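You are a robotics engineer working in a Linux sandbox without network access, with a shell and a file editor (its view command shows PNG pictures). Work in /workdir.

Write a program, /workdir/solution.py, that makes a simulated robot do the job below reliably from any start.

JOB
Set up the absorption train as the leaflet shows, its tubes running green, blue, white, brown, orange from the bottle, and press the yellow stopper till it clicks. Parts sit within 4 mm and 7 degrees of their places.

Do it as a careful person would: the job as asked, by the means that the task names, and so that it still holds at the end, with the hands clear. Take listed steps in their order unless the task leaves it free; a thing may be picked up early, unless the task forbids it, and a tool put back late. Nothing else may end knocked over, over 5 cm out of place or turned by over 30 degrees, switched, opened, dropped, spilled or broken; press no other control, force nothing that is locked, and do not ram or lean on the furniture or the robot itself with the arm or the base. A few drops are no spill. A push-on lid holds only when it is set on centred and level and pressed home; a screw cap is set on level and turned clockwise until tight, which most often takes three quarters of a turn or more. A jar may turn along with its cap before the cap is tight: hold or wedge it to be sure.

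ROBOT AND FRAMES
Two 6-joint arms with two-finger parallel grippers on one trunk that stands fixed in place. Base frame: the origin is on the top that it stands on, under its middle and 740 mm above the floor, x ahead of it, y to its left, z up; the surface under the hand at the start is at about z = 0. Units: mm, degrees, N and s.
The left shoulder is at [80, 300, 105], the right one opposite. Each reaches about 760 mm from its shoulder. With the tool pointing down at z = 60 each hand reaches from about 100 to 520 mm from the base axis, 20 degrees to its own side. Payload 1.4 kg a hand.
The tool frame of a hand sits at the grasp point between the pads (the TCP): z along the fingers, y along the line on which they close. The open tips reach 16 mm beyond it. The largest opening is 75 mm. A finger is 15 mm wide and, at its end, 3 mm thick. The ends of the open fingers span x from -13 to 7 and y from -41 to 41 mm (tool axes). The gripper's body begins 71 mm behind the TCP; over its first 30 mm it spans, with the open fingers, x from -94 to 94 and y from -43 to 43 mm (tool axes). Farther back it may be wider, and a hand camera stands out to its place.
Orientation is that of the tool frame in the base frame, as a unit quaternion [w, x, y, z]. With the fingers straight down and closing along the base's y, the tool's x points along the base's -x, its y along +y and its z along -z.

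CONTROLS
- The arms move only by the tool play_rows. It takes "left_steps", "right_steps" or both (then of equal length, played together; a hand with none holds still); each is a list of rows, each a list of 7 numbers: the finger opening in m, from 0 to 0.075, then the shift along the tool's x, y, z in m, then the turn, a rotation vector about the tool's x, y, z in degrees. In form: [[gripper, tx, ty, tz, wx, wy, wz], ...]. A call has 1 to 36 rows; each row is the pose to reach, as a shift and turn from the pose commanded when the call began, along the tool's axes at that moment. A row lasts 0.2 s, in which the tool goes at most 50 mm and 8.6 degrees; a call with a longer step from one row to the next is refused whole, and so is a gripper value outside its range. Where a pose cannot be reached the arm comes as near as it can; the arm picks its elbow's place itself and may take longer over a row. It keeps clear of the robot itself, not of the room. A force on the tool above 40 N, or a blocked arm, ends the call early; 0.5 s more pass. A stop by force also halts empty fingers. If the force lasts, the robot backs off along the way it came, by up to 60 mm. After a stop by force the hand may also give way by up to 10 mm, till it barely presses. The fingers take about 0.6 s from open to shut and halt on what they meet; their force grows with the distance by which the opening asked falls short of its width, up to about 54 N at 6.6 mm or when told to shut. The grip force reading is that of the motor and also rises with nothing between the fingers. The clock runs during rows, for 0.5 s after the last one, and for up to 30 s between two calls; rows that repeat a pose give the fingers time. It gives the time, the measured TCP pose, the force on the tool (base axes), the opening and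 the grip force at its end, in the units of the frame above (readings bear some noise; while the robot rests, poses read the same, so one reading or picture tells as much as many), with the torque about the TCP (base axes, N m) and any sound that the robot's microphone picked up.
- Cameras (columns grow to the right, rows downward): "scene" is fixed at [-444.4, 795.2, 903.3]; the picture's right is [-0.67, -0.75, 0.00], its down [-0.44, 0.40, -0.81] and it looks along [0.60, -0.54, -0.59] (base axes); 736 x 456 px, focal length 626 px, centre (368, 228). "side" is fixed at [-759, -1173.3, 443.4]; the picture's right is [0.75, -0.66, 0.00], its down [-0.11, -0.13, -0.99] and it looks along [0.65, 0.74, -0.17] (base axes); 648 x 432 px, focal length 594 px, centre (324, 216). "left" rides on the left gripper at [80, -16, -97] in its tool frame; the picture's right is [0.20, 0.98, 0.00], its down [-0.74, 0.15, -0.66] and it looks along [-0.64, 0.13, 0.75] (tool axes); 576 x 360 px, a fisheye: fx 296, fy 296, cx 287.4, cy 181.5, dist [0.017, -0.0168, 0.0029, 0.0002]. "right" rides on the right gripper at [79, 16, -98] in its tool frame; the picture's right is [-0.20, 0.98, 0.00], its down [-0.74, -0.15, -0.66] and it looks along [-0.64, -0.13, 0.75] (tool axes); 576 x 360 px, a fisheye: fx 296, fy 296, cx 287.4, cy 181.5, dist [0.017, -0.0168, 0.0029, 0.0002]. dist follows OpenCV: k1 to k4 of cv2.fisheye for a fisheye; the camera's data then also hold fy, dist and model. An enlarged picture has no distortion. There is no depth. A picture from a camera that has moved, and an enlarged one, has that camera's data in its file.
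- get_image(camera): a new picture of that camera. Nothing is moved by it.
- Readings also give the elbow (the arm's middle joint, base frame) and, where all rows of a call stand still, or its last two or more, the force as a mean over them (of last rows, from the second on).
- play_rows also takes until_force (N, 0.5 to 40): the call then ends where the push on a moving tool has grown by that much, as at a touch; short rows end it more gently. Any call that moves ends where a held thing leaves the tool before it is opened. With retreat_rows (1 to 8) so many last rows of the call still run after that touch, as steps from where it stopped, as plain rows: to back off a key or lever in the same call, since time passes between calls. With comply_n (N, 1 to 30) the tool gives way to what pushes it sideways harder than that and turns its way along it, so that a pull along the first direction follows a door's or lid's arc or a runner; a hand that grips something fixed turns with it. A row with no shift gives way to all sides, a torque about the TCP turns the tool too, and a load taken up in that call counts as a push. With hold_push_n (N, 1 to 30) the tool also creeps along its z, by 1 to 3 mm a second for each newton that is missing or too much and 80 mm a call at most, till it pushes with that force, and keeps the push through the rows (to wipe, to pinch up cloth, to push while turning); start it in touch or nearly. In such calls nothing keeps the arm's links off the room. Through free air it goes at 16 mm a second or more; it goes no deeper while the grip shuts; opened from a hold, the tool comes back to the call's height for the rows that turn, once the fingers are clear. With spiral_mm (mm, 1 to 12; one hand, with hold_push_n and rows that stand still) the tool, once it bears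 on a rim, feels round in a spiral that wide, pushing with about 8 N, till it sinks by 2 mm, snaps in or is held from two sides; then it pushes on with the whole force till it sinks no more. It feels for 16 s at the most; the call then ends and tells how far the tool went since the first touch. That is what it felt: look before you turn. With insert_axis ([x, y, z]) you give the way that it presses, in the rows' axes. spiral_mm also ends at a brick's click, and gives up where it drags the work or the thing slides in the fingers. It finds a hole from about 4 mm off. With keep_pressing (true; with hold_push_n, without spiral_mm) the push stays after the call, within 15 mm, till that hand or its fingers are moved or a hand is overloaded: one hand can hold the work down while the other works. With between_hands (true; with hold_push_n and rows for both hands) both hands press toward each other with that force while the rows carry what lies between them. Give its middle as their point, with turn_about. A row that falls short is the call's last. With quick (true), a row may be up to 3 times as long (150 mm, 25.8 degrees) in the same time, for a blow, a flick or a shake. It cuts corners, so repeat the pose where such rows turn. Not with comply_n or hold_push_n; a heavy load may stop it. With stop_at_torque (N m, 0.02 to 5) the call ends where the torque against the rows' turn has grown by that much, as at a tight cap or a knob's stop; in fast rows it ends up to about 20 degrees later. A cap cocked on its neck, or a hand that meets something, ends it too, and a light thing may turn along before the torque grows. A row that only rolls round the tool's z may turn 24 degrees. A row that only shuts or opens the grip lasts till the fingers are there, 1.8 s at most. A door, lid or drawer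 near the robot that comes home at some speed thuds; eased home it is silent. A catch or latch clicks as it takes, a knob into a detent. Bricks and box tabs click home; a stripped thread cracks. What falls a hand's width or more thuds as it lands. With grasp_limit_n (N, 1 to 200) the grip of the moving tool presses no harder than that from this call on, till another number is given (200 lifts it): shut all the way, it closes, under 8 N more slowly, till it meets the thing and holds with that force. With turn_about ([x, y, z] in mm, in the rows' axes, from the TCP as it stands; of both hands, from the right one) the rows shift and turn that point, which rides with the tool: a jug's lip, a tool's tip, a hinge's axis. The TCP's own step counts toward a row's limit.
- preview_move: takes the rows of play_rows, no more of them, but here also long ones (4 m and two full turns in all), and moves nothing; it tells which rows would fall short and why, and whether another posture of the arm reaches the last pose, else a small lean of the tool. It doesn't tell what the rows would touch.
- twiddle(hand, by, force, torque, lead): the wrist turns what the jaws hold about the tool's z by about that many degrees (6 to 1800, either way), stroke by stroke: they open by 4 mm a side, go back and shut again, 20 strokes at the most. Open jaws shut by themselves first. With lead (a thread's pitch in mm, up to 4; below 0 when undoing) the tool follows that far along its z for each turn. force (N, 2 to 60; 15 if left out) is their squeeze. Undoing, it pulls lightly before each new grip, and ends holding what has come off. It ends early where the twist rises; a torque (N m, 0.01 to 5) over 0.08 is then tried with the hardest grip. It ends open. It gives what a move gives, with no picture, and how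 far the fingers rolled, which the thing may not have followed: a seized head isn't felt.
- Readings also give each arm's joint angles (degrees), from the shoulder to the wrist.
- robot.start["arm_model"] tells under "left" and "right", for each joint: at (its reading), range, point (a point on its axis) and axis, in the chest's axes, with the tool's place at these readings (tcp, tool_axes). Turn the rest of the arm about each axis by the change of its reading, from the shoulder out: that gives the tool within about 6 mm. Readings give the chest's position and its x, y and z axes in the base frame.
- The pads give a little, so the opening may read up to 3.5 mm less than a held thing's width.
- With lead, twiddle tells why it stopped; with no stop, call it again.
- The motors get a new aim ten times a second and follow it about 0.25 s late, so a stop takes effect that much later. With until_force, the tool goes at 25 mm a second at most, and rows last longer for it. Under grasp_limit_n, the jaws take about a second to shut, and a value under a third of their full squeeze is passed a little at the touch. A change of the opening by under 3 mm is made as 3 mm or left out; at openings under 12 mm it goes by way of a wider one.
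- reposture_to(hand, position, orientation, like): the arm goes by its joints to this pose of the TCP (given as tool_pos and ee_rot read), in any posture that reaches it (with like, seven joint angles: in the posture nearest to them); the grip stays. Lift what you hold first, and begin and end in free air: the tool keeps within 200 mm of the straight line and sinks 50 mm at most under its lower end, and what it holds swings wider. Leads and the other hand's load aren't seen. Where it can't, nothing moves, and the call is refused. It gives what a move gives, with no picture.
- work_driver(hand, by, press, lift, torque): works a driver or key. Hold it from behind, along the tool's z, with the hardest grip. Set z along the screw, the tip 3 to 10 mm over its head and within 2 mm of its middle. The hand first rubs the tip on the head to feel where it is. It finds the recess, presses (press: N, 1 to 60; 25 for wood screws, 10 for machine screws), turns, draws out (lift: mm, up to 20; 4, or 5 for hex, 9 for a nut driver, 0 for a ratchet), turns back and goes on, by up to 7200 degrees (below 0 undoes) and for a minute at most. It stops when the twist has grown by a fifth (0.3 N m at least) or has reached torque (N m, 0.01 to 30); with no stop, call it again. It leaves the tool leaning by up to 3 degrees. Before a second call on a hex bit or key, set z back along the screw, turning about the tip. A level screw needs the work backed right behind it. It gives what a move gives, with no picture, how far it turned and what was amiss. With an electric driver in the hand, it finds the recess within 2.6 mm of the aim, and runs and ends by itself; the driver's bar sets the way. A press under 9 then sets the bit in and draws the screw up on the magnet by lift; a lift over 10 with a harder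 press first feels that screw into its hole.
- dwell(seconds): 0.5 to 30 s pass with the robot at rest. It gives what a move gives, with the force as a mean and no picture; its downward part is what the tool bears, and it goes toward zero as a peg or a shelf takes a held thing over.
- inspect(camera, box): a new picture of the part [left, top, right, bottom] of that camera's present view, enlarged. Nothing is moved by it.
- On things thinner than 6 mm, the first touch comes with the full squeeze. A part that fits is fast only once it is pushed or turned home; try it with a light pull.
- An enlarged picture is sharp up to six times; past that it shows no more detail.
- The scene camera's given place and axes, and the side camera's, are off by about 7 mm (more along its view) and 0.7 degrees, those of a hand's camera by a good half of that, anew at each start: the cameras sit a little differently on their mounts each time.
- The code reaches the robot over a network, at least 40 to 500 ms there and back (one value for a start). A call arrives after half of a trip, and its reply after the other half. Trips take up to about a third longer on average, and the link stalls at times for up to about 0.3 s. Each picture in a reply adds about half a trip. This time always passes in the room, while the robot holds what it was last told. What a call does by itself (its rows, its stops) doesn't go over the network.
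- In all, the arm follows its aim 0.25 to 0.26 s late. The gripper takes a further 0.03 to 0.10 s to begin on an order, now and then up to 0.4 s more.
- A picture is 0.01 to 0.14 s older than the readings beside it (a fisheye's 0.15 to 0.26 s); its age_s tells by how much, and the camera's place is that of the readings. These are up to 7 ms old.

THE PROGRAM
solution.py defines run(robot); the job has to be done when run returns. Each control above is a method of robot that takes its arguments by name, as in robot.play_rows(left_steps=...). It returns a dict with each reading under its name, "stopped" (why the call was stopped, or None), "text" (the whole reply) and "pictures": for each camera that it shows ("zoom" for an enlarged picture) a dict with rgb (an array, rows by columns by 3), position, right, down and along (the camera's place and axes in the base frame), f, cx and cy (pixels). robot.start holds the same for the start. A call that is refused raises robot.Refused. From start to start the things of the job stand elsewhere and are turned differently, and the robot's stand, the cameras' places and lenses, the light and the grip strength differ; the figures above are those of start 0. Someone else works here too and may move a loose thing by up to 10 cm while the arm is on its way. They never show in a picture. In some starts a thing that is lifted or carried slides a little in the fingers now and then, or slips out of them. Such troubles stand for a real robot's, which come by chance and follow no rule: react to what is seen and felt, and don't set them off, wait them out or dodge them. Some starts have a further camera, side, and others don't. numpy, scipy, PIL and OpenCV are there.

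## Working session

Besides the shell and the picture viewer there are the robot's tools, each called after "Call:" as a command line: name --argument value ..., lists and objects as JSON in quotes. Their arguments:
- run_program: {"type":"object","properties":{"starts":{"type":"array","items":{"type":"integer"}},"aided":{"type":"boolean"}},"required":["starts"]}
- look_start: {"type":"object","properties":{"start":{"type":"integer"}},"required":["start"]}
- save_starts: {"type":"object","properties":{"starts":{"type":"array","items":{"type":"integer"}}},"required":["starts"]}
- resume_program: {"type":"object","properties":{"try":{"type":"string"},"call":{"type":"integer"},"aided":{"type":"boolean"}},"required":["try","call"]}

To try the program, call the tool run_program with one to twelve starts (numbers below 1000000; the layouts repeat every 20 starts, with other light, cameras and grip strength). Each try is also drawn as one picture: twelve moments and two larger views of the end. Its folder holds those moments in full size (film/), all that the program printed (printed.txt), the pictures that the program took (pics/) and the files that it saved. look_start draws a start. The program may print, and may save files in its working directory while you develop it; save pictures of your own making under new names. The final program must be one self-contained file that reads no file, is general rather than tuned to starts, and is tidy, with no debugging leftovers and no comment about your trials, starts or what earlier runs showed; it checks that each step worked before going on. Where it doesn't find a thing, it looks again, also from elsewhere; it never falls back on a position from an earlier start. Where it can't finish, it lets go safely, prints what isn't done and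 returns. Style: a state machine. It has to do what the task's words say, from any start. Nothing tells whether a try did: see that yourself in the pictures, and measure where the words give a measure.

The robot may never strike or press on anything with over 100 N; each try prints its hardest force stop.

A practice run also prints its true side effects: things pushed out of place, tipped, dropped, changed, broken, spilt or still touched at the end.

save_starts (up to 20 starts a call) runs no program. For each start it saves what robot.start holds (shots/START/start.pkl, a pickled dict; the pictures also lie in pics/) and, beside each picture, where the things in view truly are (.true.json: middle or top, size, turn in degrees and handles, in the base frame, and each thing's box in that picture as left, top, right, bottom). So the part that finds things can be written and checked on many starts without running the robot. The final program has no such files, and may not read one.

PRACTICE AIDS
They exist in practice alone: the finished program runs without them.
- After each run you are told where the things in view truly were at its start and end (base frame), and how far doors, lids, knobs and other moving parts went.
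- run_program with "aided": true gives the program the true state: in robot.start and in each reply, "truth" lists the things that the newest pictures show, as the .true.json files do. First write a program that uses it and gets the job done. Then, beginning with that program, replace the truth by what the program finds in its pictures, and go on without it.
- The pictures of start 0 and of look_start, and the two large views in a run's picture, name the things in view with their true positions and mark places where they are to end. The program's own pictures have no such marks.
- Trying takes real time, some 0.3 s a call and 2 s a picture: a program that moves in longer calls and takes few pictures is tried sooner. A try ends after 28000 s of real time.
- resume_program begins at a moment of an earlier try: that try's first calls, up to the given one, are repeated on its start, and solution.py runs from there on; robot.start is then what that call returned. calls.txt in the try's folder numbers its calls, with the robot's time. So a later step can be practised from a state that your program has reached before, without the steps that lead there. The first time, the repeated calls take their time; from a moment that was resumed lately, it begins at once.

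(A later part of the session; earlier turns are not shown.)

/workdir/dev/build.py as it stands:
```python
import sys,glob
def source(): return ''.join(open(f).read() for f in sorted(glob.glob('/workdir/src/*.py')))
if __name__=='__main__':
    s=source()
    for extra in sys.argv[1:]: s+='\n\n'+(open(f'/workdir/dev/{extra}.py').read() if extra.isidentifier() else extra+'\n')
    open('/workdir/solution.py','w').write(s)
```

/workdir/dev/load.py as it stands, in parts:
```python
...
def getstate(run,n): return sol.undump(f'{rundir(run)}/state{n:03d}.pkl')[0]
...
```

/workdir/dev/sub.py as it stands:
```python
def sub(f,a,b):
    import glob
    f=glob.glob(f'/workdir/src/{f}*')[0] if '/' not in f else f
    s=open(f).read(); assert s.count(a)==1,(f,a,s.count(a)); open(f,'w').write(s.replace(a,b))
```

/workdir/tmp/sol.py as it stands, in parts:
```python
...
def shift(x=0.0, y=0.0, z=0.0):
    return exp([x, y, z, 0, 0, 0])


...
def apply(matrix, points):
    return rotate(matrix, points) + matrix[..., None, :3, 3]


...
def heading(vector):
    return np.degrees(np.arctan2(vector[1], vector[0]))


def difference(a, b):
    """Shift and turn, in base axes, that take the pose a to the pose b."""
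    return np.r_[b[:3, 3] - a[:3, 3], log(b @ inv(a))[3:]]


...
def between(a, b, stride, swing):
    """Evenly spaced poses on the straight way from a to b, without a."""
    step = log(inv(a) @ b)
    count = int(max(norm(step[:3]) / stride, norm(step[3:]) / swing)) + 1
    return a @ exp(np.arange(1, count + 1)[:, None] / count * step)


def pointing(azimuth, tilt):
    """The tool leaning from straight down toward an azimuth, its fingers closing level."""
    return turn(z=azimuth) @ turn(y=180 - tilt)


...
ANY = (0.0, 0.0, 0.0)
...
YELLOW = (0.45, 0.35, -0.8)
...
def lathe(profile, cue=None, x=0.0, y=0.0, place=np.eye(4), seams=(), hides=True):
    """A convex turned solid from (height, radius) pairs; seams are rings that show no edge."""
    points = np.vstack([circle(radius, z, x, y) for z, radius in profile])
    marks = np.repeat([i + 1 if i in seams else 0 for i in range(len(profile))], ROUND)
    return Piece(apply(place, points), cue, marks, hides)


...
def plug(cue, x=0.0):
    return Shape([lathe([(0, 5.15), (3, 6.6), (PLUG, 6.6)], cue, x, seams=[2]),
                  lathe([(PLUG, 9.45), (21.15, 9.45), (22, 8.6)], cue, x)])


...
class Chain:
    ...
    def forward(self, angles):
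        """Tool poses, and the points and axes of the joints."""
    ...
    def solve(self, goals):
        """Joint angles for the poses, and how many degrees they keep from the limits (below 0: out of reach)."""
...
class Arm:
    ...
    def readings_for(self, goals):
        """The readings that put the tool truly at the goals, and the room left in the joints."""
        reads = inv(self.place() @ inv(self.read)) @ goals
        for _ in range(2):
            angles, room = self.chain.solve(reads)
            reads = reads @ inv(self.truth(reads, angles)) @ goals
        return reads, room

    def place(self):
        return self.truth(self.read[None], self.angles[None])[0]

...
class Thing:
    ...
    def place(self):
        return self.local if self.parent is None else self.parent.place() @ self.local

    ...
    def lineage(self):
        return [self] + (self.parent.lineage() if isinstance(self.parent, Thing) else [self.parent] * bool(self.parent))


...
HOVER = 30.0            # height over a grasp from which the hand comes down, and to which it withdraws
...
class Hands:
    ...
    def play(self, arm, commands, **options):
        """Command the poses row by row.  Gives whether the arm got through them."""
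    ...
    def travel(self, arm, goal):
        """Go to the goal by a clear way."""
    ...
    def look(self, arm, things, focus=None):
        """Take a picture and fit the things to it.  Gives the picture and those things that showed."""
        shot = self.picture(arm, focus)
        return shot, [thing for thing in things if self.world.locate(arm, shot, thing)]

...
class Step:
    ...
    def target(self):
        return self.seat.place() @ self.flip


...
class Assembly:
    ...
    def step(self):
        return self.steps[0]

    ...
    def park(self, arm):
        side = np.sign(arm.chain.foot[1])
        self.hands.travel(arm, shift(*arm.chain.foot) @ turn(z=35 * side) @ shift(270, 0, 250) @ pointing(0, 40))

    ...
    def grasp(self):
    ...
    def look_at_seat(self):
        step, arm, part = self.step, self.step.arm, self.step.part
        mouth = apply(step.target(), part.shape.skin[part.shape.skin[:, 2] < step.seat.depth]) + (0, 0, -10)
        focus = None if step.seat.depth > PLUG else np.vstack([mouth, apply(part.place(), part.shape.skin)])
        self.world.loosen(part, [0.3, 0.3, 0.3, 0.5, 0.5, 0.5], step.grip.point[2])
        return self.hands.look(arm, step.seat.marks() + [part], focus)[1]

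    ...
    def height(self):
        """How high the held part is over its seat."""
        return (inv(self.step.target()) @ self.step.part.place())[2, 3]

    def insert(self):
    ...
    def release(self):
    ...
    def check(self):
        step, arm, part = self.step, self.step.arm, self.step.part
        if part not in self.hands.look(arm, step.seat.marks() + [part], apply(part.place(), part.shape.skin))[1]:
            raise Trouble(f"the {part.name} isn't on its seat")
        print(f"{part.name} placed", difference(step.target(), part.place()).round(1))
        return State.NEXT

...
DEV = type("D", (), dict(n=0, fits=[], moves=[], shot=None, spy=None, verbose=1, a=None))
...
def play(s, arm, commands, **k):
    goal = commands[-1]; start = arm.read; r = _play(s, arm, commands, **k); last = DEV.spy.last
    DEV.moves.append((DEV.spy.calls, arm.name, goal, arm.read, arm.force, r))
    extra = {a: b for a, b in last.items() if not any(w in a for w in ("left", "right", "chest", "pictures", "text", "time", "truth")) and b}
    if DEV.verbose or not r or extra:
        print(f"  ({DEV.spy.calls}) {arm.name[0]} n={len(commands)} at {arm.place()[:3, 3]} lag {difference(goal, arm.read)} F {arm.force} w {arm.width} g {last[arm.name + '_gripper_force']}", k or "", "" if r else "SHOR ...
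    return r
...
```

Call:
resume_program --try "016_start0" --call 356

```text
start 0: the program ran to its end; ended at 606 s after 10 calls; force stops 0; side effects: at bung is still touched; picture: runs/017_start0/film.png
truly, at the start (base frame, mm): absorption rack middle [319.0, 65.0, 41.0], turned -92.0 degrees; two-necked bottle middle [265.0, 389.0, 64.0], turned -88.0 degrees; green absorption tube middle [388.0, 348.0, 63.0], turned -88.0 degrees; blue absorption tube middle [382.0, 486.0, 63.0], turned -88.0 degrees; white absorption tube middle [390.0, 302.0, 63.0], turned -88.0 degrees; brown absorption tube middle [384.0, 440.0, 63.0], turned -88.0 degrees; orange absorption tube middle [386.0, 394.0, 63.0], turned -88.0 degrees; glass bridge middle [270.0, -202.0, 30.0], turned -90.0 degrees; glass bridge middle [270.0, -318.0, 30.0], turned -90.0 degrees; glass bridge middle [330.0, -202.0, 30.0], turned -90.0 degrees; glass bridge middle [330.0, -318.0, 30.0], turned -90.0 degrees; glass bridge middle [390.0, -202.0, 30.0], turned -90.0 degrees; guard tube middle [450.0, -310.0, 49.0], turned -90.0 degrees; dropping funnel middle [450.0, -210.0, 57.0], turned -90.0 degrees; funnel stopper middle [390.0, -318.0, 21.0], turned 90.0 degrees; bridge tray middle [355.0, -260.0, 9.0], turned -90.0 degrees
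truly, at the end (base frame, mm): absorption rack middle [319.0, 65.0, 41.0], turned -92.0 degrees; two-necked bottle middle [324.0, 190.0, 77.0], turned -92.0 degrees; green absorption tube middle [322.0, 140.0, 76.0], turned -93.0 degrees; blue absorption tube middle [320.0, 90.0, 76.0], turned -92.0 degrees; white absorption tube middle [318.0, 40.0, 76.0], turned -92.0 degrees; brown absorption tube middle [316.0, -10.0, 76.0], turned -92.0 degrees; orange absorption tube middle [314.0, -60.0, 76.0], turned -92.0 degrees; glass bridge middle [304.0, 166.0, 150.0], turned -92.0 degrees; glass bridge middle [341.0, 114.0, 150.0], turned 87.0 degrees; glass bridge middle [301.0, 66.0, 150.0], turned -92.0 degrees; guard tube middle [334.0, -59.0, 169.0], turned -91.0 degrees; dropping funnel middle [344.0, 192.0, 177.0], turned -91.0 degrees; funnel stopper middle [345.0, 194.0, 234.0], turned 85.0 degrees; absorption tube tray middle [335.0, 392.0, 27.0], turned -88.0 degrees; absorption train leaflet middle [605.0, 60.0, 133.0], turned -90.0 degrees
  (357) r n=2 at [340.8 179.7 251.8] lag [ 1.   2.4 11.5  2.  -1.3 -0.1] F [-0.1  1.2  3.2] w 17.1 g 54.0   
0 [ 0.2  0.9 -0.7  1.  -0.5 -0. ] [-0.1  1.2  3.2] [-0.05, 0.0, 0.03] dq [-0.1  0.8 -0.3  1.9 -0.2  0.1]
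  (358) r n=2 at [340.5 178.8 251.3] lag [ 1.   2.  17.   2.5 -1.5 -0. ] F [ 0.1 -2.1  2.1] w 17.1 g 54.2   
1 [ 0.  -0.1 -1.2  0.8 -0.4  0. ] [ 0.1 -2.1  2.1] [-0.03, -0.03, 0.03] dq [-0.1  1.   0.4  1.5 -0.2  0.1]
  (359) r n=2 at [341.  180.1 251.4] lag [ 1.4  3.1 23.2  3.4 -1.9 -0. ] F [1.2 1.2 3.4] w 17.1 g 53.9   
2 [ 0.4  1.1 -1.   1.2 -0.6  0. ] [1.2 1.2 3.4] [-0.02, 0.02, 0.04] dq [-0.1  1.2  0.8  1.9 -0.1  0.1]
  (360) r n=2 at [342.7 180.8 251.2] lag [ 3.4  4.6 29.   4.7 -2.5 -0. ] F [0.1 0.6 3.7] w 17.1 g 54.1   
3 [ 2.1  1.8 -1.2  1.6 -0.8 -0. ] [0.1 0.6 3.7] [-0.06, 0.02, 0.07] dq [ 0.1  1.7  0.4  3.3 -0.   0.1]
  (361) r n=2 at [343.  180.  250.6] lag [ 5.1  5.1 34.3  5.5 -2.9 -0.2] F [-3.3 -5.5  0.3] w 17.1 g 53.9   
4 [ 2.4  1.  -1.9  1.3 -0.6 -0.2] [-3.3 -5.5  0.3] [0.03, -0.08, -0.05] dq [ 0.2  1.9  0.8  3.6 -0.   0. ]
  (362) r n=2 at [341.6 181.6 250.2] lag [ 5.4  7.3 40.   6.6 -3.6 -0.3] F [-0.3 -0.5  5.3] w 17.1 g 53.9   
5 [ 1.   2.5 -2.2  1.5 -0.9 -0.2] [-0.3 -0.5  5.3] [-0.05, 0.01, 0.01] dq [ 0.   2.3  0.6  4.6 -0.4  0. ]
  (363) r n=2 at [342.1 180.6 249.7] lag [ 6.5  8.  45.4  7.3 -4.3 -0.5] F [-2.9 -6.3  1.7] w 17.1 g 53.8   
6 [ 1.4  1.5 -2.8  1.2 -0.9 -0.2] [-2.9 -6.3  1.7] [0.02, -0.05, 0.03] dq [ 0.   2.6  0.7  5.2 -0.6  0.1]
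  (364) r n=2 at [341.1 181.2 249.5] lag [ 6.6  9.7 51.2  8.1 -4.7 -0.4] F [-0.5 -2.1  5.2] w 17.1 g 54.3   
7 [ 0.5  2.1 -3.   1.1 -0.7 -0. ] [-0.5 -2.1  5.2] [0.0, -0.02, -0.04] dq [-0.1  2.8  1.2  5.4 -0.7  0.1]
  (365) r n=2 at [341.4 181.1 249.2] lag [ 7.2 11.  56.9  9.  -5.2 -0.4] F [-1.3 -0.8  5.2] w 17.1 g 53.4   
8 [ 0.8  2.  -3.3  1.2 -0.7  0. ] [-1.3 -0.8  5.2] [-0.01, -0.01, -0.02] dq [-0.1  3.   1.5  5.8 -0.6  0.1]
    [366] r rack 0.00 d=[-0. -0.  0.  0.  0.  0.]
    [366] r bottle 0.00 d=[-0.  0.  0. -0. -0. -0.]
    [366] r funnel 0.61 d=[-2.4 -0.  -1.9  0.   0.2  0.1]
    [366] r stopper 0.62 d=[ 0.1 -0.  -0.9  0.  -0.  -0. ]
-0.4522960217725256
real 1.02632282
```

```bash
cd /workdir; cat > dev/exp.py <<'E'
RESUME='/workdir/runs/016_start0/state356.pkl'
def experiment(a):
    arm=a.step.arm; H=a.hands; r0=arm.read.copy(); log_=[]
    down=(inv(arm.place())[:3,:3]@(0,0,-1)).tolist()
    for k in range(3):
        try:
            H.play(arm,[arm.command]*15,hold_push_n=20,insert_axis=down)
        except Exception as e: print('refused',e); break
        print(k,difference(r0,arm.read),arm.force,DEV.spy.last[arm.name+'_torque'])
        print(H.heard[:900])
        if 'lick' in H.heard: break
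    a.look_at_seat(); print(a.height())
E
python3 dev/build.py tail exp
```

```text
(no output)
```

Call:
resume_program --try "016_start0" --call 356

```text
start 0: the program ran to its end; ended at 606 s after 4 calls; force stops 0; side effects: at bridge0 is still touched; at bung is still touched; picture: runs/018_start0/film.png
truly, at the start (base frame, mm): absorption rack middle [319.0, 65.0, 41.0], turned -92.0 degrees; two-necked bottle middle [265.0, 389.0, 64.0], turned -88.0 degrees; green absorption tube middle [388.0, 348.0, 63.0], turned -88.0 degrees; blue absorption tube middle [382.0, 486.0, 63.0], turned -88.0 degrees; white absorption tube middle [390.0, 302.0, 63.0], turned -88.0 degrees; brown absorption tube middle [384.0, 440.0, 63.0], turned -88.0 degrees; orange absorption tube middle [386.0, 394.0, 63.0], turned -88.0 degrees; glass bridge middle [270.0, -202.0, 30.0], turned -90.0 degrees; glass bridge middle [270.0, -318.0, 30.0], turned -90.0 degrees; glass bridge middle [330.0, -202.0, 30.0], turned -90.0 degrees; glass bridge middle [330.0, -318.0, 30.0], turned -90.0 degrees; glass bridge middle [390.0, -202.0, 30.0], turned -90.0 degrees; guard tube middle [450.0, -310.0, 49.0], turned -90.0 degrees; dropping funnel middle [450.0, -210.0, 57.0], turned -90.0 degrees; funnel stopper middle [390.0, -318.0, 21.0], turned 90.0 degrees; bridge tray middle [355.0, -260.0, 9.0], turned -90.0 degrees
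truly, at the end (base frame, mm): absorption rack middle [319.0, 65.0, 41.0], turned -92.0 degrees; two-necked bottle middle [323.0, 189.0, 77.0], turned -92.0 degrees; green absorption tube middle [322.0, 140.0, 76.0], turned -92.0 degrees; blue absorption tube middle [320.0, 90.0, 76.0], turned -92.0 degrees; white absorption tube middle [318.0, 40.0, 76.0], turned -92.0 degrees; brown absorption tube middle [316.0, -10.0, 76.0], turned -92.0 degrees; orange absorption tube middle [314.0, -60.0, 76.0], turned -92.0 degrees; glass bridge middle [305.0, 166.0, 150.0], turned -91.0 degrees; glass bridge middle [341.0, 114.0, 150.0], turned 87.0 degrees; glass bridge middle [301.0, 66.0, 150.0], turned -92.0 degrees; guard tube middle [334.0, -60.0, 169.0], turned -91.0 degrees; dropping funnel middle [358.0, 222.0, 168.0], turned -81.0 degrees; funnel stopper middle [382.0, 265.0, 211.0], turned 88.0 degrees; absorption tube tray middle [335.0, 392.0, 27.0], turned -88.0 degrees; absorption train leaflet middle [605.0, 60.0, 133.0], turned -90.0 degrees
pped': 'stopped in row 15 (right hand): the arm was blocked; the commanded pose is now the measured one', 'stops so far': 1}
1 [ 20.   32.6   1.3  21.9 -11.6  -0.3] [ 0.  -0.1  0.6] [0.07, -0.07, 0.0]
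time: 601.6
left_tool_pos: [271.7, 450.0, 242.5]
left_ee_rot: [0.291, -0.282, 0.908, 0.107]
left_ft_force: [-0.2, -0.4, 0.7]
left_mean force: [0.05, 0.0, 0.06]
left_torque: [0.01, 0.04, -0.02]
left_width: 37.1
left_gripper_force: 0.2
left_joint angles: [-34.0, -20.7, 0.0, 98.5, 66.1, 91.9, -0.2]
left_elbow: [-1.1, 259.1, 351.9]
right_tool_pos: [355.0, 223.8, 270.3]
right_ee_rot: [0.585, -0.336, 0.667, 0.316]
right_ft_force: [0.0, -0.1, 0.6]
right_mean force: [-0.89, -0.7, 12.26]
right_torque: [0.07, -0.07, 0.0]
right_width: 17.5
right_gripper_force: 54.0
right_joint angles: [62.5, 21.4, 0.0, 84.4, -9.2, 97.3, 2.5]
right_elbow: [114.0, -197.0, 351.3]
right joints allow a turn about the tool's z of: [110.0, -120.0]
chest position: [0.2, -0.0, 105.1]
chest axes: [[1.0, 0.0, 0.0], [0.0, 1.0, 0.0], [0.0, 0.0, 1.0]]
stops so far: 1
stopped in row 15 (right hand): the arm was blocked; the comma
  (359) r n=15 at [379.6 246.7 219.9] lag [ 15.3  31.3 -30.2   5.3  -2.6   0.5] F [-0.5 -1.   5.2] w 17.5 g 54.0 {'hold_push_n': 20, 'insert_axis': [0.8262309017745801, 0.0013956495652205168, 0.5633298759297755]}  {'stops so far': 1}
2 [ 35.3  63.9 -28.9  27.2 -14.1   0.2] [-0.5 -1.   5.2] [-0.26, 0.2, 0.04]
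time: 605.5
left_tool_pos: [271.7, 450.0, 242.5]
left_ee_rot: [0.291, -0.282, 0.908, 0.107]
left_ft_force: [0.1, 0.0, -0.3]
left_mean force: [0.15, 0.04, 0.3]
left_torque: [0.01, 0.01, -0.04]
left_width: 37.1
left_gripper_force: 0.0
left_joint angles: [-34.0, -20.7, 0.0, 98.5, 66.1, 91.9, -0.2]
left_elbow: [-1.1, 259.1, 351.9]
right_tool_pos: [370.3, 255.1, 240.1]
right_ee_rot: [0.614, -0.319, 0.637, 0.341]
right_ft_force: [-0.5, -1.0, 5.2]
right_mean force: [-0.33, -0.16, 3.86]
right_torque: [-0.26, 0.2, 0.04]
right_width: 17.5
right_gripper_force: 54.0
right_joint angles: [62.4, 29.4, 0.0, 85.3, -23.9, 96.6, 2.5]
right_elbow: [128.9, -168.1, 335.0]
right joints allow a turn about the tool's z of: [110.0, -120.0]
chest position: [0.2, -0.0, 105.1]
chest axes: [[1.0, 0.0, 0.0001], [0.0, 1.0, 0.0], [-0.0001, 0.0, 1.0]]
stops so far: 1
    [360] r rack 0.00 d=[-0.  0.  0. -0. -0. -0.]
    [360] r bottle 0.00 d=[-0. -0. -0. -0.  0. -0.]
    [360] r funnel 0.00 d=[-0.  0.  0. -0. -0.  0.]
    [360] r stopper 0.00 d=[ 0.  0.  0. -0. -0.  0.]
-21.04891133507803
real 0.86673656
```

```bash
cd /workdir; grep -v "^left\|^chest" runs/018_start0/printed.txt | head -32 | cut -c1-330; python3 - <<'E'
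import pickle,numpy as np
s=pickle.load(open('/workdir/shots/0/start.pkl','rb')); m=s['arm_model']['right']
for k,v in m.items(): print(k,v)
E
```

```text
  (357) r n=15 at [352.5 199.3 245.7] lag [11.6 19.9  1.  12.8 -6.9 -0.3] F [-0.1  0.   9.3] w 17.1 g 53.4 {'hold_push_n': 20, 'insert_axis': [0.8262309017745801, 0.0013956495652205168, 0.5633298759297755]}  
0 [10.8 18.4 -5.2 11.8 -6.1 -0.2] [-0.1  0.   9.3] [-0.07, 0.0, -0.04]
time: 597.1
right_tool_pos: [345.8, 209.6, 263.8]
right_ee_rot: [0.52, -0.371, 0.719, 0.272]
right_ft_force: [-0.1, 0.0, 9.3]
right_mean force: [1.62, 3.43, 8.25]
right_torque: [-0.07, 0.0, -0.04]
right_width: 17.1
right_gripper_force: 53.4
right_joint angles: [62.5, 22.3, 0.0, 74.4, 11.6, 97.1, 2.7]
right_elbow: [115.0, -193.1, 349.0]
right joints allow a turn about the tool's z of: [110.0, -120.0]
  (358) r n=15 at [362.9 215.2 251.2] lag [ 20.8  34.1   7.5  22.9 -12.4  -0.3] F [ 0.  -0.1  0.6] w 17.5 g 54.0 {'hold_push_n': 20, 'insert_axis': [0.8262309017745801, 0.0013956495652205168, 0.5633298759297755]} SHORT [] {'stopped': 'stopped in row 15 (right hand): the arm was blocked; the commanded pose is now the measured one
1 [ 20.   32.6   1.3  21.9 -11.6  -0.3] [ 0.  -0.1  0.6] [0.07, -0.07, 0.0]
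time: 601.6
right_tool_pos: [355.0, 223.8, 270.3]
right_ee_rot: [0.585, -0.336, 0.667, 0.316]
right_ft_force: [0.0, -0.1, 0.6]
right_mean force: [-0.89, -0.7, 12.26]
right_torque: [0.07, -0.07, 0.0]
right_width: 17.5
right_gripper_force: 54.0
right_joint angles: [62.5, 21.4, 0.0, 84.4, -9.2, 97.3, 2.5]
right_elbow: [114.0, -197.0, 351.3]
right joints allow a turn about the tool's z of: [110.0, -120.0]
stops so far: 1
stopped in row 15 (right hand): the arm was blocked; the comma
  (359) r n=15 at [379.6 246.7 219.9] lag [ 15.3  31.3 -30.2   5.3  -2.6   0.5] F [-0.5 -1.   5.2] w 17.5 g 54.0 {'hold_push_n': 20, 'insert_axis': [0.8262309017745801, 0.0013956495652205168, 0.5633298759297755]}  {'stops so far': 1}
2 [ 35.3  63.9 -28.9  27.2 -14.1   0.2] [-0.5 -1.   5.2] [-0.26, 0.2, 0.04]
time: 605.5
right_tool_pos: [370.3, 255.1, 240.1]
at [0.41, 26.59, 0.0, 73.57, 81.5, 89.55, 0.32]
range [[-148.0, 173.0], [-88.0, 118.0], [0.0, 0.0], [2.0, 175.0], [-88.0, 88.0], [2.0, 178.0], [-118.0, 118.0]]
point [[60.0, -300.0, -40.9], [80.0, -299.8, 0.0], [80.0, -299.8, 0.0], [198.2, -299.0, 236.1], [449.9, -297.2, 251.9], [487.2, -297.0, 176.8], [446.7, -297.0, 142.7]]
axis [[0.0, 0.0, 1.0], [-0.0071, 1.0, 0.0], [0.0, 0.0, 0.0], [-0.0071, 1.0, 0.0], [-0.0071, 1.0, 0.0], [-0.9996, -0.0071, 0.0291], [-0.0291, 0.0076, -0.9995]]
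slides [False, False, False, False, False, False, False]
tcp [398.9, -296.0, 13.0]
tool_axes [[-0.9996, -0.0016, 0.0291], [-0.0014, 1.0, 0.0077], [-0.0291, 0.0076, -0.9995]]
```

```bash
cd /workdir; cat > dev/exp.py <<'E'
RESUME='/workdir/runs/016_start0/state356.pkl'
def experiment(a):
    arm=a.step.arm; H=a.hands; r0=arm.read.copy(); ch=arm.chain
    q0=ch.solve(r0[None])[0]; tools,points,axes=ch.forward(q0)
    J=np.concatenate([np.cross(axes[0],tools[0,:3,3]-points[0])*np.pi/180,axes[0]],axis=1).T   # per degree
    KP=np.array([80,80,80,10,10,10.])
    per=np.degrees(-J[2]*180/np.pi/1000/KP)
    print(q0,per)
    trim=np.zeros(6)
    for F in range(6,40,3):
        cmd=ch.forward(q0+per*F+trim)[0][0]
        ok=H.play(arm,list(between(arm.command,cmd,10,3))+[cmd])
        miss=difference(arm.read,r0); print(F,-miss,arm.force,DEV.spy.last[arm.name+'_torque'],'dq',per*F+trim)
        miss[2]=0; trim+=0.6*np.linalg.solve(J,miss)
        if 'lick' in H.heard: print({k:v for k,v in DEV.spy.last.items() if k!='text' and 'left' not in k and 'right' not in k}); break
        if not ok: break
    H.play(arm,list(between(arm.command,r0,10,3))+[r0])
    a.look_at_seat(); print(a.height())
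E
python3 dev/build.py tail exp
```

```text
(no output)
```

Call:
resume_program --try "016_start0" --call 356

```text
start 0: the program ran to its end; ended at 605 s after 7 calls; force stops 0; side effects: at bung is still touched; picture: runs/019_start0/film.png
truly, at the start (base frame, mm): absorption rack middle [319.0, 65.0, 41.0], turned -92.0 degrees; two-necked bottle middle [265.0, 389.0, 64.0], turned -88.0 degrees; green absorption tube middle [388.0, 348.0, 63.0], turned -88.0 degrees; blue absorption tube middle [382.0, 486.0, 63.0], turned -88.0 degrees; white absorption tube middle [390.0, 302.0, 63.0], turned -88.0 degrees; brown absorption tube middle [384.0, 440.0, 63.0], turned -88.0 degrees; orange absorption tube middle [386.0, 394.0, 63.0], turned -88.0 degrees; glass bridge middle [270.0, -202.0, 30.0], turned -90.0 degrees; glass bridge middle [270.0, -318.0, 30.0], turned -90.0 degrees; glass bridge middle [330.0, -202.0, 30.0], turned -90.0 degrees; glass bridge middle [330.0, -318.0, 30.0], turned -90.0 degrees; glass bridge middle [390.0, -202.0, 30.0], turned -90.0 degrees; guard tube middle [450.0, -310.0, 49.0], turned -90.0 degrees; dropping funnel middle [450.0, -210.0, 57.0], turned -90.0 degrees; funnel stopper middle [390.0, -318.0, 21.0], turned 90.0 degrees; bridge tray middle [355.0, -260.0, 9.0], turned -90.0 degrees
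truly, at the end (base frame, mm): absorption rack middle [319.0, 65.0, 41.0], turned -92.0 degrees; two-necked bottle middle [323.0, 189.0, 77.0], turned -92.0 degrees; green absorption tube middle [322.0, 140.0, 76.0], turned -93.0 degrees; blue absorption tube middle [320.0, 90.0, 76.0], turned -92.0 degrees; white absorption tube middle [318.0, 40.0, 76.0], turned -92.0 degrees; brown absorption tube middle [316.0, -10.0, 76.0], turned -92.0 degrees; orange absorption tube middle [314.0, -60.0, 76.0], turned -92.0 degrees; glass bridge middle [304.0, 165.0, 150.0], turned -92.0 degrees; glass bridge middle [340.0, 114.0, 150.0], turned 87.0 degrees; glass bridge middle [300.0, 65.0, 150.0], turned -92.0 degrees; guard tube middle [334.0, -60.0, 169.0], turned -91.0 degrees; dropping funnel middle [342.0, 189.0, 177.0], turned -91.0 degrees; funnel stopper middle [343.0, 190.0, 233.0], turned 85.0 degrees; absorption tube tray middle [335.0, 392.0, 27.0], turned -88.0 degrees; absorption train leaflet middle [605.0, 60.0, 133.0], turned -90.0 degrees
[[62.7 29.  52.5 40.  97.2  2.6]] [-0.   0.4  0.3  1.  -0.1  0. ]
  (357) r n=6 at [338.8 177.  249.4] lag [ 6.8 12.7 49.   8.7 -4.6 -0.2] F [-0.4  0.7  7.1] w 17.1 g 54.0   
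6 [-1.6 -1.5 -3.3 -0.4  0.4  0. ] [-0.4  0.7  7.1] [-0.01, 0.01, 0.02] dq [ 0.   2.3  1.8  6.2 -0.3  0. ]
  (358) r n=4 at [338.1 177.2 248.3] lag [10.4 21.1 72.3 12.7 -6.8 -0.3] F [ 0.9 -0.3 10.5] w 17.1 g 54.2   
9 [-2.4 -1.3 -4.5 -0.7  0.4  0. ] [ 0.9 -0.3 10.5] [-0.04, -0.01, 0.03] dq [-0.   3.5  2.9  8.8 -0.4 -0. ]
  (359) r n=4 at [338.4 176.  245.8] lag [15.3 29.6 93.2 16.5 -8.9 -0.3] F [-1.  -0.3 10.2] w 17.1 g 54.1   
12 [-2.  -2.4 -7.  -1.   0.6  0.2] [-1.  -0.3 10.2] [0.03, -0.05, -0.03] dq [-0.1  4.5  4.5 10.9 -0.7 -0.1]
  (360) r n=4 at [338.1 176.3 244.4] lag [ 20.3  39.8 114.3  20.5 -11.1  -0.4] F [-1.4 -2.5 14. ] w 17.1 g 53.8   
15 [-2.3 -2.2 -8.4 -0.9  0.6  0. ] [-1.4 -2.5 14. ] [0.0, -0.02, -0.01] dq [-0.1  5.3  6.5 12.6 -0.8 -0.1]
  (361) r n=4 at [342.7 180.2 253.8] lag [ 30.5  54.3 145.3  26.7 -15.   -1. ] F [0.6 1.2 1.2] w 17.1 g 53.9  SHORT [] {'stopped': 'stopped in row 4 (right hand): the arm was blocked; the commanded pose is now the measured one', 'heard': 'snap', 'stops so far': 1}
18 [ 2.1  1.1  1.4  1.4 -1.  -0.5] [0.6 1.2 1.2] [0.05, -0.11, -0.05] dq [-0.2  6.1  8.3 14.3 -0.9 -0.1]
  (362) r n=2 at [339.9 177.4 250.1] lag [-0.6 -1.6 -2.8 -0.1 -0.2 -0.1] F [-1.1 -2.  -0.9] w 17.1 g 53.9   {'stops so far': 1}
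    [363] r rack 0.00 d=[ 0. -0. -0.  0.  0. -0.]
    [363] r bottle 0.00 d=[-0. -0.  0. -0. -0.  0.]
    [363] r funnel 0.70 d=[-0.7  0.3 -0.9 -0.1  0.2  0. ]
    [363] r stopper 0.00 d=[ 0.  0. -0.  0. -0.  0.]
-0.09578480433467007
real 0.81539346
```

```bash
cd /workdir; cat > tmp/p1.py <<'E'
import sys; sys.path.insert(0,'dev')
from load import *
a=getstate(16,356); KP=np.array([80,80,80,10,10,10.])
P=a.step.target()
for arm in (a.left,a.right):
  out=heading(P[:3,3]-arm.chain.foot)
  for daz in (-30,0,30):
    for t in (30,35,40,45,50,55,60,70):
        T=shift(*P[:3,3])@shift(z=27)@pointing(out+daz,t)@shift(-1,0,-11)
        r,room=arm.readings_for(T[None]); 
        if room[0]<0: continue
        q0=arm.chain.solve(r)[0]; tools,points,axes=arm.chain.forward(q0)
        lever=np.cross(axes[0],tools[0,:3,3]-points[0])[:,2]/1000
        dq=np.degrees(-lever/KP)*20
        c=arm.chain.forward(q0+dq)[0][0]; d=difference(r[0],c)
        print(arm.name,daz,t,q0[0].round(),dq.round(1),'lag',norm(d[:3]).round(),norm(d[3:]).round(1))
E
python3 tmp/p1.py
```

```text
left -30 30 [ 15.   0.  76.  82.  73. -33.] [ 0.   4.   4.   6.1  2.7 -0.1] lag 49.0 14.3
left -30 35 [ 13.  -4.  82.  77.  70. -34.] [ 0.   4.   4.2  7.9  3.7 -0.1] lag 58.0 16.5
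left -30 40 [ 11.  -8.  88.  71.  66. -34.] [ 0.   4.   4.5  9.5  4.6 -0.1] lag 67.0 18.5
left -30 45 [  9. -12.  93.  65.  62. -34.] [ 0.   3.9  4.7 11.   5.4 -0.1] lag 76.0 20.4
left -30 50 [  7. -16.  99.  60.  58. -33.] [ 0.   3.9  4.9 12.4  6.2 -0.1] lag 84.0 22.0
left -30 55 [  5. -19. 105.  53.  54. -32.] [ 0.   3.9  5.1 13.5  6.8 -0.1] lag 91.0 23.5
left -30 60 [  2. -23. 110.  47.  50. -31.] [ 0.   3.8  5.3 14.6  7.2 -0.1] lag 97.0 24.7
left -30 70 [ -2. -29. 122.  32.  42. -26.] [ 0.   3.8  5.6 16.3  7.2 -0.1] lag 106.0 26.5
left 0 30 [20. -3. 80. 77. 90. -2.] [ 0.   4.   4.2  7.7 -0.1  0.1] lag 55.0 15.9
left 0 35 [20. -8. 86. 70. 90. -2.] [ 0.   4.   4.5 10.  -0.   0.1] lag 67.0 18.5
left 0 40 [ 20. -13.  93.  64.  90.  -2.] [ 0.   4.   4.8 12.2 -0.   0.1] lag 79.0 21.1
left 0 45 [ 20. -18.  99.  57.  90.  -2.] [ 0.   4.   5.1 14.4 -0.   0.1] lag 92.0 23.5
left 0 50 [ 20. -22. 105.  51.  90.  -2.] [ 0.   4.   5.4 16.4 -0.   0.1] lag 105.0 25.9
left 0 55 [ 20. -27. 111.  44.  90.  -2.] [ 0.   4.   5.7 18.3 -0.   0.1] lag 117.0 28.0
left 0 60 [ 20. -31. 117.  38.  90.  -2.] [ 0.   4.   6.  20.1  0.   0.1] lag 129.0 30.1
left 0 70 [ 20. -39. 129.  24.  90.  -2.] [ 0.   4.   6.4 23.2  0.   0.1] lag 151.0 33.6
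left 30 30 [ 25.   0.  76.  82. 106.  29.] [ 0.   4.   4.   6.  -2.8  0.2] lag 48.0 14.2
left 30 35 [ 27.  -4.  82.  76. 110.  30.] [ 0.   4.   4.2  7.8 -3.7  0.3] lag 58.0 16.4
left 30 40 [ 29.  -8.  88.  71. 114.  30.] [ 0.   3.9  4.5  9.5 -4.6  0.3] lag 67.0 18.4
left 30 45 [ 31. -12.  94.  65. 117.  30.] [ 0.   3.9  4.7 11.  -5.4  0.3] lag 76.0 20.2
left 30 50 [ 33. -16.  99.  59. 121.  29.] [ 0.   3.9  4.9 12.3 -6.2  0.3] lag 84.0 21.9
left 30 55 [ 35. -19. 105.  53. 125.  28.] [ 0.   3.9  5.1 13.5 -6.8  0.3] lag 91.0 23.3
left 30 60 [ 38. -23. 110.  47. 129.  27.] [ 0.   3.8  5.3 14.6 -7.2  0.3] lag 97.0 24.5
left 30 70 [ 42. -29. 122.  32. 137.  22.] [ 0.   3.7  5.6 16.2 -7.2  0.4] lag 105.0 26.3
right -30 55 [ 68.  42.  28.  58. 120.  21.] [-0.   7.7  5.2 17.4 -4.9 -0. ] lag 146.0 30.7
right -30 60 [ 69.  33.  49.  42. 122.  19.] [-0.   7.7  5.7 18.6 -4.8 -0. ] lag 158.0 32.4
right -30 70 [ 71.  23.  71.  18. 127.  14.] [-0.   7.6  6.2 20.7 -4.  -0. ] lag 175.0 34.7
right 0 50 [61. 39. 31. 56. 90. -2.] [-0.   7.8  5.4 19.  -0.1  0.1] lag 154.0 32.2
right 0 55 [61. 30. 52. 41. 90. -2.] [-0.   7.8  5.9 20.7 -0.1  0.2] lag 170.0 34.5
right 0 60 [61. 24. 64. 29. 90. -2.] [-0.   7.8  6.3 22.3 -0.1  0.2] lag 184.0 36.3
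right 0 70 [61. 16. 83.  8. 90. -2.] [-0.   7.7  6.7 24.9 -0.1  0.2] lag 208.0 39.4
right 30 55 [ 54.  40.  32.  55.  60. -26.] [-0.   7.8  5.3 17.8  4.7  0.3] lag 149.0 31.3
right 30 60 [ 53.  32.  51.  40.  58. -24.] [-0.   7.7  5.7 19.1  4.6  0.3] lag 161.0 33.0
right 30 70 [ 51.  23.  73.  16.  53. -18.] [-0.   7.7  6.2 21.1  3.8  0.4] lag 178.0 35.4
```

```bash
cd /workdir; python3 - <<'E'
import sys; sys.path.insert(0,'dev')
from sub import sub
sub('b_','lathe([(22, 8), (31, 8)], YELLOW, seams=[0])]) + plug(YELLOW)','lathe([(22, 8), (30.2, 8), (31, 7.2)], ANY, seams=[0])]) + plug(ANY)')
E
cat > dev/exp.py <<'E'
RESUME='/workdir/runs/016_start0/state356.pkl'
def experiment(a):
    H=a.hands; st=a.step; part=st.part
    a.release(); a.check(); a.park(a.right)
    arm=st.arm=a.left; arm.opening=st.grip.opening
    out=heading(part.place()[:3,3]-arm.chain.foot)
    st.grasp=inv(part.place())@shift(*part.place()[:3,3])@shift(z=27)@pointing(out,40)@shift(-1,0,-11)
    H.travel(arm,shift(z=20)@part.place()@st.grasp)
    H.look(arm,part.lineage()[::-1],apply(part.place(),part.shape.skin))
    global HOVER; HOVER=20
    a.grasp()
    r0=arm.read.copy(); ch=arm.chain
    q0=ch.solve(r0[None])[0]; tools,points,axes=ch.forward(q0)
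    J=np.concatenate([np.cross(axes[0],tools[0,:3,3]-points[0])*np.pi/180,axes[0]],axis=1).T   # per degree
    KP=np.array([80,80,80,10,10,10.])
    per=np.degrees(-J[2]*180/np.pi/1000/KP)
    print(q0,per)
    trim=np.zeros(6)
    for F in range(6,40,2):
        cmd=ch.forward(q0+per*F+trim)[0][0]
        ok=H.play(arm,list(between(arm.command,cmd,10,3))+[cmd])
        miss=difference(arm.read,r0); print(F,-miss,arm.force,DEV.spy.last[arm.name+'_torque'],'dq',q0+per*F+trim-arm.angles)
        miss[2]=0; trim+=0.6*np.linalg.solve(J,miss)
        if not ok: break
    H.play(arm,list(between(arm.command,r0,10,3))+[r0])
    a.look_at_seat(); print(a.height())
E
python3 dev/build.py tail exp
```

```text
(no output)
```

Call:
resume_program --try "016_start0" --call 356

```text
start 0: the program ran to its end; ended at 644 s after 32 calls; force stops 0; side effects: at bung is still touched; picture: runs/020_start0/film.png
truly, at the start (base frame, mm): absorption rack middle [319.0, 65.0, 41.0], turned -92.0 degrees; two-necked bottle middle [265.0, 389.0, 64.0], turned -88.0 degrees; green absorption tube middle [388.0, 348.0, 63.0], turned -88.0 degrees; blue absorption tube middle [382.0, 486.0, 63.0], turned -88.0 degrees; white absorption tube middle [390.0, 302.0, 63.0], turned -88.0 degrees; brown absorption tube middle [384.0, 440.0, 63.0], turned -88.0 degrees; orange absorption tube middle [386.0, 394.0, 63.0], turned -88.0 degrees; glass bridge middle [270.0, -202.0, 30.0], turned -90.0 degrees; glass bridge middle [270.0, -318.0, 30.0], turned -90.0 degrees; glass bridge middle [330.0, -202.0, 30.0], turned -90.0 degrees; glass bridge middle [330.0, -318.0, 30.0], turned -90.0 degrees; glass bridge middle [390.0, -202.0, 30.0], turned -90.0 degrees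; guard tube middle [450.0, -310.0, 49.0], turned -90.0 degrees; dropping funnel middle [450.0, -210.0, 57.0], turned -90.0 degrees; funnel stopper middle [390.0, -318.0, 21.0], turned 90.0 degrees; bridge tray middle [355.0, -260.0, 9.0], turned -90.0 degrees
truly, at the end (base frame, mm): absorption rack middle [319.0, 65.0, 41.0], turned -92.0 degrees; two-necked bottle middle [324.0, 190.0, 77.0], turned -92.0 degrees; green absorption tube middle [322.0, 140.0, 76.0], turned -93.0 degrees; blue absorption tube middle [320.0, 90.0, 76.0], turned -92.0 degrees; white absorption tube middle [318.0, 40.0, 76.0], turned -92.0 degrees; orange absorption tube middle [314.0, -60.0, 76.0], turned -92.0 degrees; glass bridge middle [304.0, 166.0, 150.0], turned -92.0 degrees; glass bridge middle [340.0, 114.0, 150.0], turned 87.0 degrees; glass bridge middle [300.0, 66.0, 150.0], turned -92.0 degrees; guard tube middle [334.0, -59.0, 169.0], turned -91.0 degrees; dropping funnel middle [343.0, 189.0, 178.0], turned -92.0 degrees; funnel stopper middle [343.0, 188.0, 233.0], turned 83.0 degrees; absorption tube tray middle [335.0, 392.0, 27.0], turned -88.0 degrees; bridge tray middle [355.0, -260.0, 9.0], turned -90.0 degrees; absorption train leaflet middle [605.0, 60.0, 133.0], turned -90.0 degrees
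17. ] [-0.02, -0.14, 0.02] dq [[-0.   3.6  4.3 11.4 -0.9  0.1]]
  (378) l n=2 at [339.4 188.9 245.4] lag [ 53.4 -16.9  55.4  -6.6 -20.1   0.4] F [-0.2  0.6 19.3] w 17.1 g 53.7   {'heard': 'snap'}
22 [-1.4  1.2 -9.1  0.3  0.5  0.2] [-0.2  0.6 19.3] [0.01, -0.14, 0.07] dq [[ 0.1  4.1  4.5 12.5 -1.   0.2]]
  (379) l n=2 at [339.6 189.2 245.3] lag [ 58.6 -18.   60.   -7.  -21.8   0.1] F [-0.7  0.6 20.8] w 17.1 g 54.3   
24 [-1.3  1.5 -9.2  0.4  0.5 -0.1] [-0.7  0.6 20.8] [-0.01, -0.12, 0.03] dq [[ 0.2  4.4  5.2 13.2 -1.   0.4]]
  (380) l n=2 at [339.8 188.9 245.1] lag [ 64.  -19.7  64.3  -7.6 -23.4   0.1] F [-1.2 -0.1 22.3] w 17.1 g 54.0   
26 [-1.1  1.2 -9.4  0.4  0.6 -0. ] [-1.2 -0.1 22.3] [0.03, -0.21, 0.02] dq [[ 0.3  4.6  5.9 14.1 -1.   0.5]]
  (381) l n=2 at [339.5 188.5 244.9] lag [ 69.2 -21.7  68.3  -8.1 -24.9   0.1] F [-0.4  0.5 24.4] w 17.1 g 53.8   
28 [-1.3  0.8 -9.6  0.4  0.7 -0. ] [-0.4  0.5 24.4] [0.03, -0.2, -0.04] dq [[ 0.2  4.7  6.8 14.8 -1.1  0.7]]
  (382) l n=2 at [340.1 188.1 244.4] lag [ 75.2 -23.7  72.   -8.7 -26.7  -0.1] F [-0.6  0.5 27.5] w 17.1 g 53.8   
30 [ -0.7   0.5 -10.1   0.3   0.5  -0.2] [-0.6  0.5 27.5] [-0.03, -0.19, 0.02] dq [[ 0.1  4.9  7.5 15.6 -1.2  0.7]]
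  (383) l n=2 at [341.1 186.7 244. ] lag [ 82.2 -27.1  75.3  -9.7 -28.9   0. ] F [-0.8  0.7 27.4] w 17.1 g 54.2   
32 [  0.5  -0.9 -10.6  -0.1   0.    0.1] [-0.8  0.7 27.4] [-0.03, -0.25, -0.02] dq [[ 0.1  5.5  7.6 17.4 -1.1  0.5]]
  (384) l n=2 at [341.  187.4 243.9] lag [ 88.5 -29.2  78.  -10.4 -30.9   0.2] F [ 0.2 -0.1 29.2] w 17.1 g 53.6   
34 [  0.3  -0.2 -10.7  -0.1   0.    0.2] [ 0.2 -0.1 29.2] [-0.06, -0.29, 0.03] dq [[ 0.1  5.9  8.  18.8 -1.2  0.4]]
  (385) l n=2 at [340.6 187.  243.7] lag [ 94.7 -32.   80.2 -11.1 -33.    0.2] F [-0.4  2.  31.1] w 17.1 g 54.5   
36 [ -0.   -0.6 -10.9  -0.1  -0.1   0.1] [-0.4  2.  31.1] [-0.07, -0.27, 0.01] dq [[-0.1  6.2  8.5 20.  -1.4  0.2]]
  (386) l n=2 at [342.2 186.1 242.8] lag [102.7 -35.4  81.2 -12.  -35.5   0.2] F [-1.2  1.6 32.5] w 17.1 g 54.1   
38 [  1.7  -1.5 -11.9  -0.3  -0.5   0.1] [-1.2  1.6 32.5] [-0.13, -0.31, 0.06] dq [[-0.2  6.9  8.3 22.3 -1.5  0.1]]
  (387) l n=16 at [340.7 185.9 253.4] lag [ 0.1 -1.6 -1.3 -0.6  0.2  0. ] F [ 0.1 -0.2 -0.7] w 17.1 g 53.6   
    [388] l rack 0.00 d=[ 0. -0. -0.  0.  0. -0.]
    [388] l bottle 0.00 d=[-0.  0.  0. -0.  0. -0.]
    [388] l funnel 0.75 d=[-0.3  0.4  1.1  0.3  1.   0.1]
    [388] l stopper 0.90 d=[ 0.2 -0.2  0.9  0.2  1.6  0.5]
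0.01903141821827603
real 2.655874398
```

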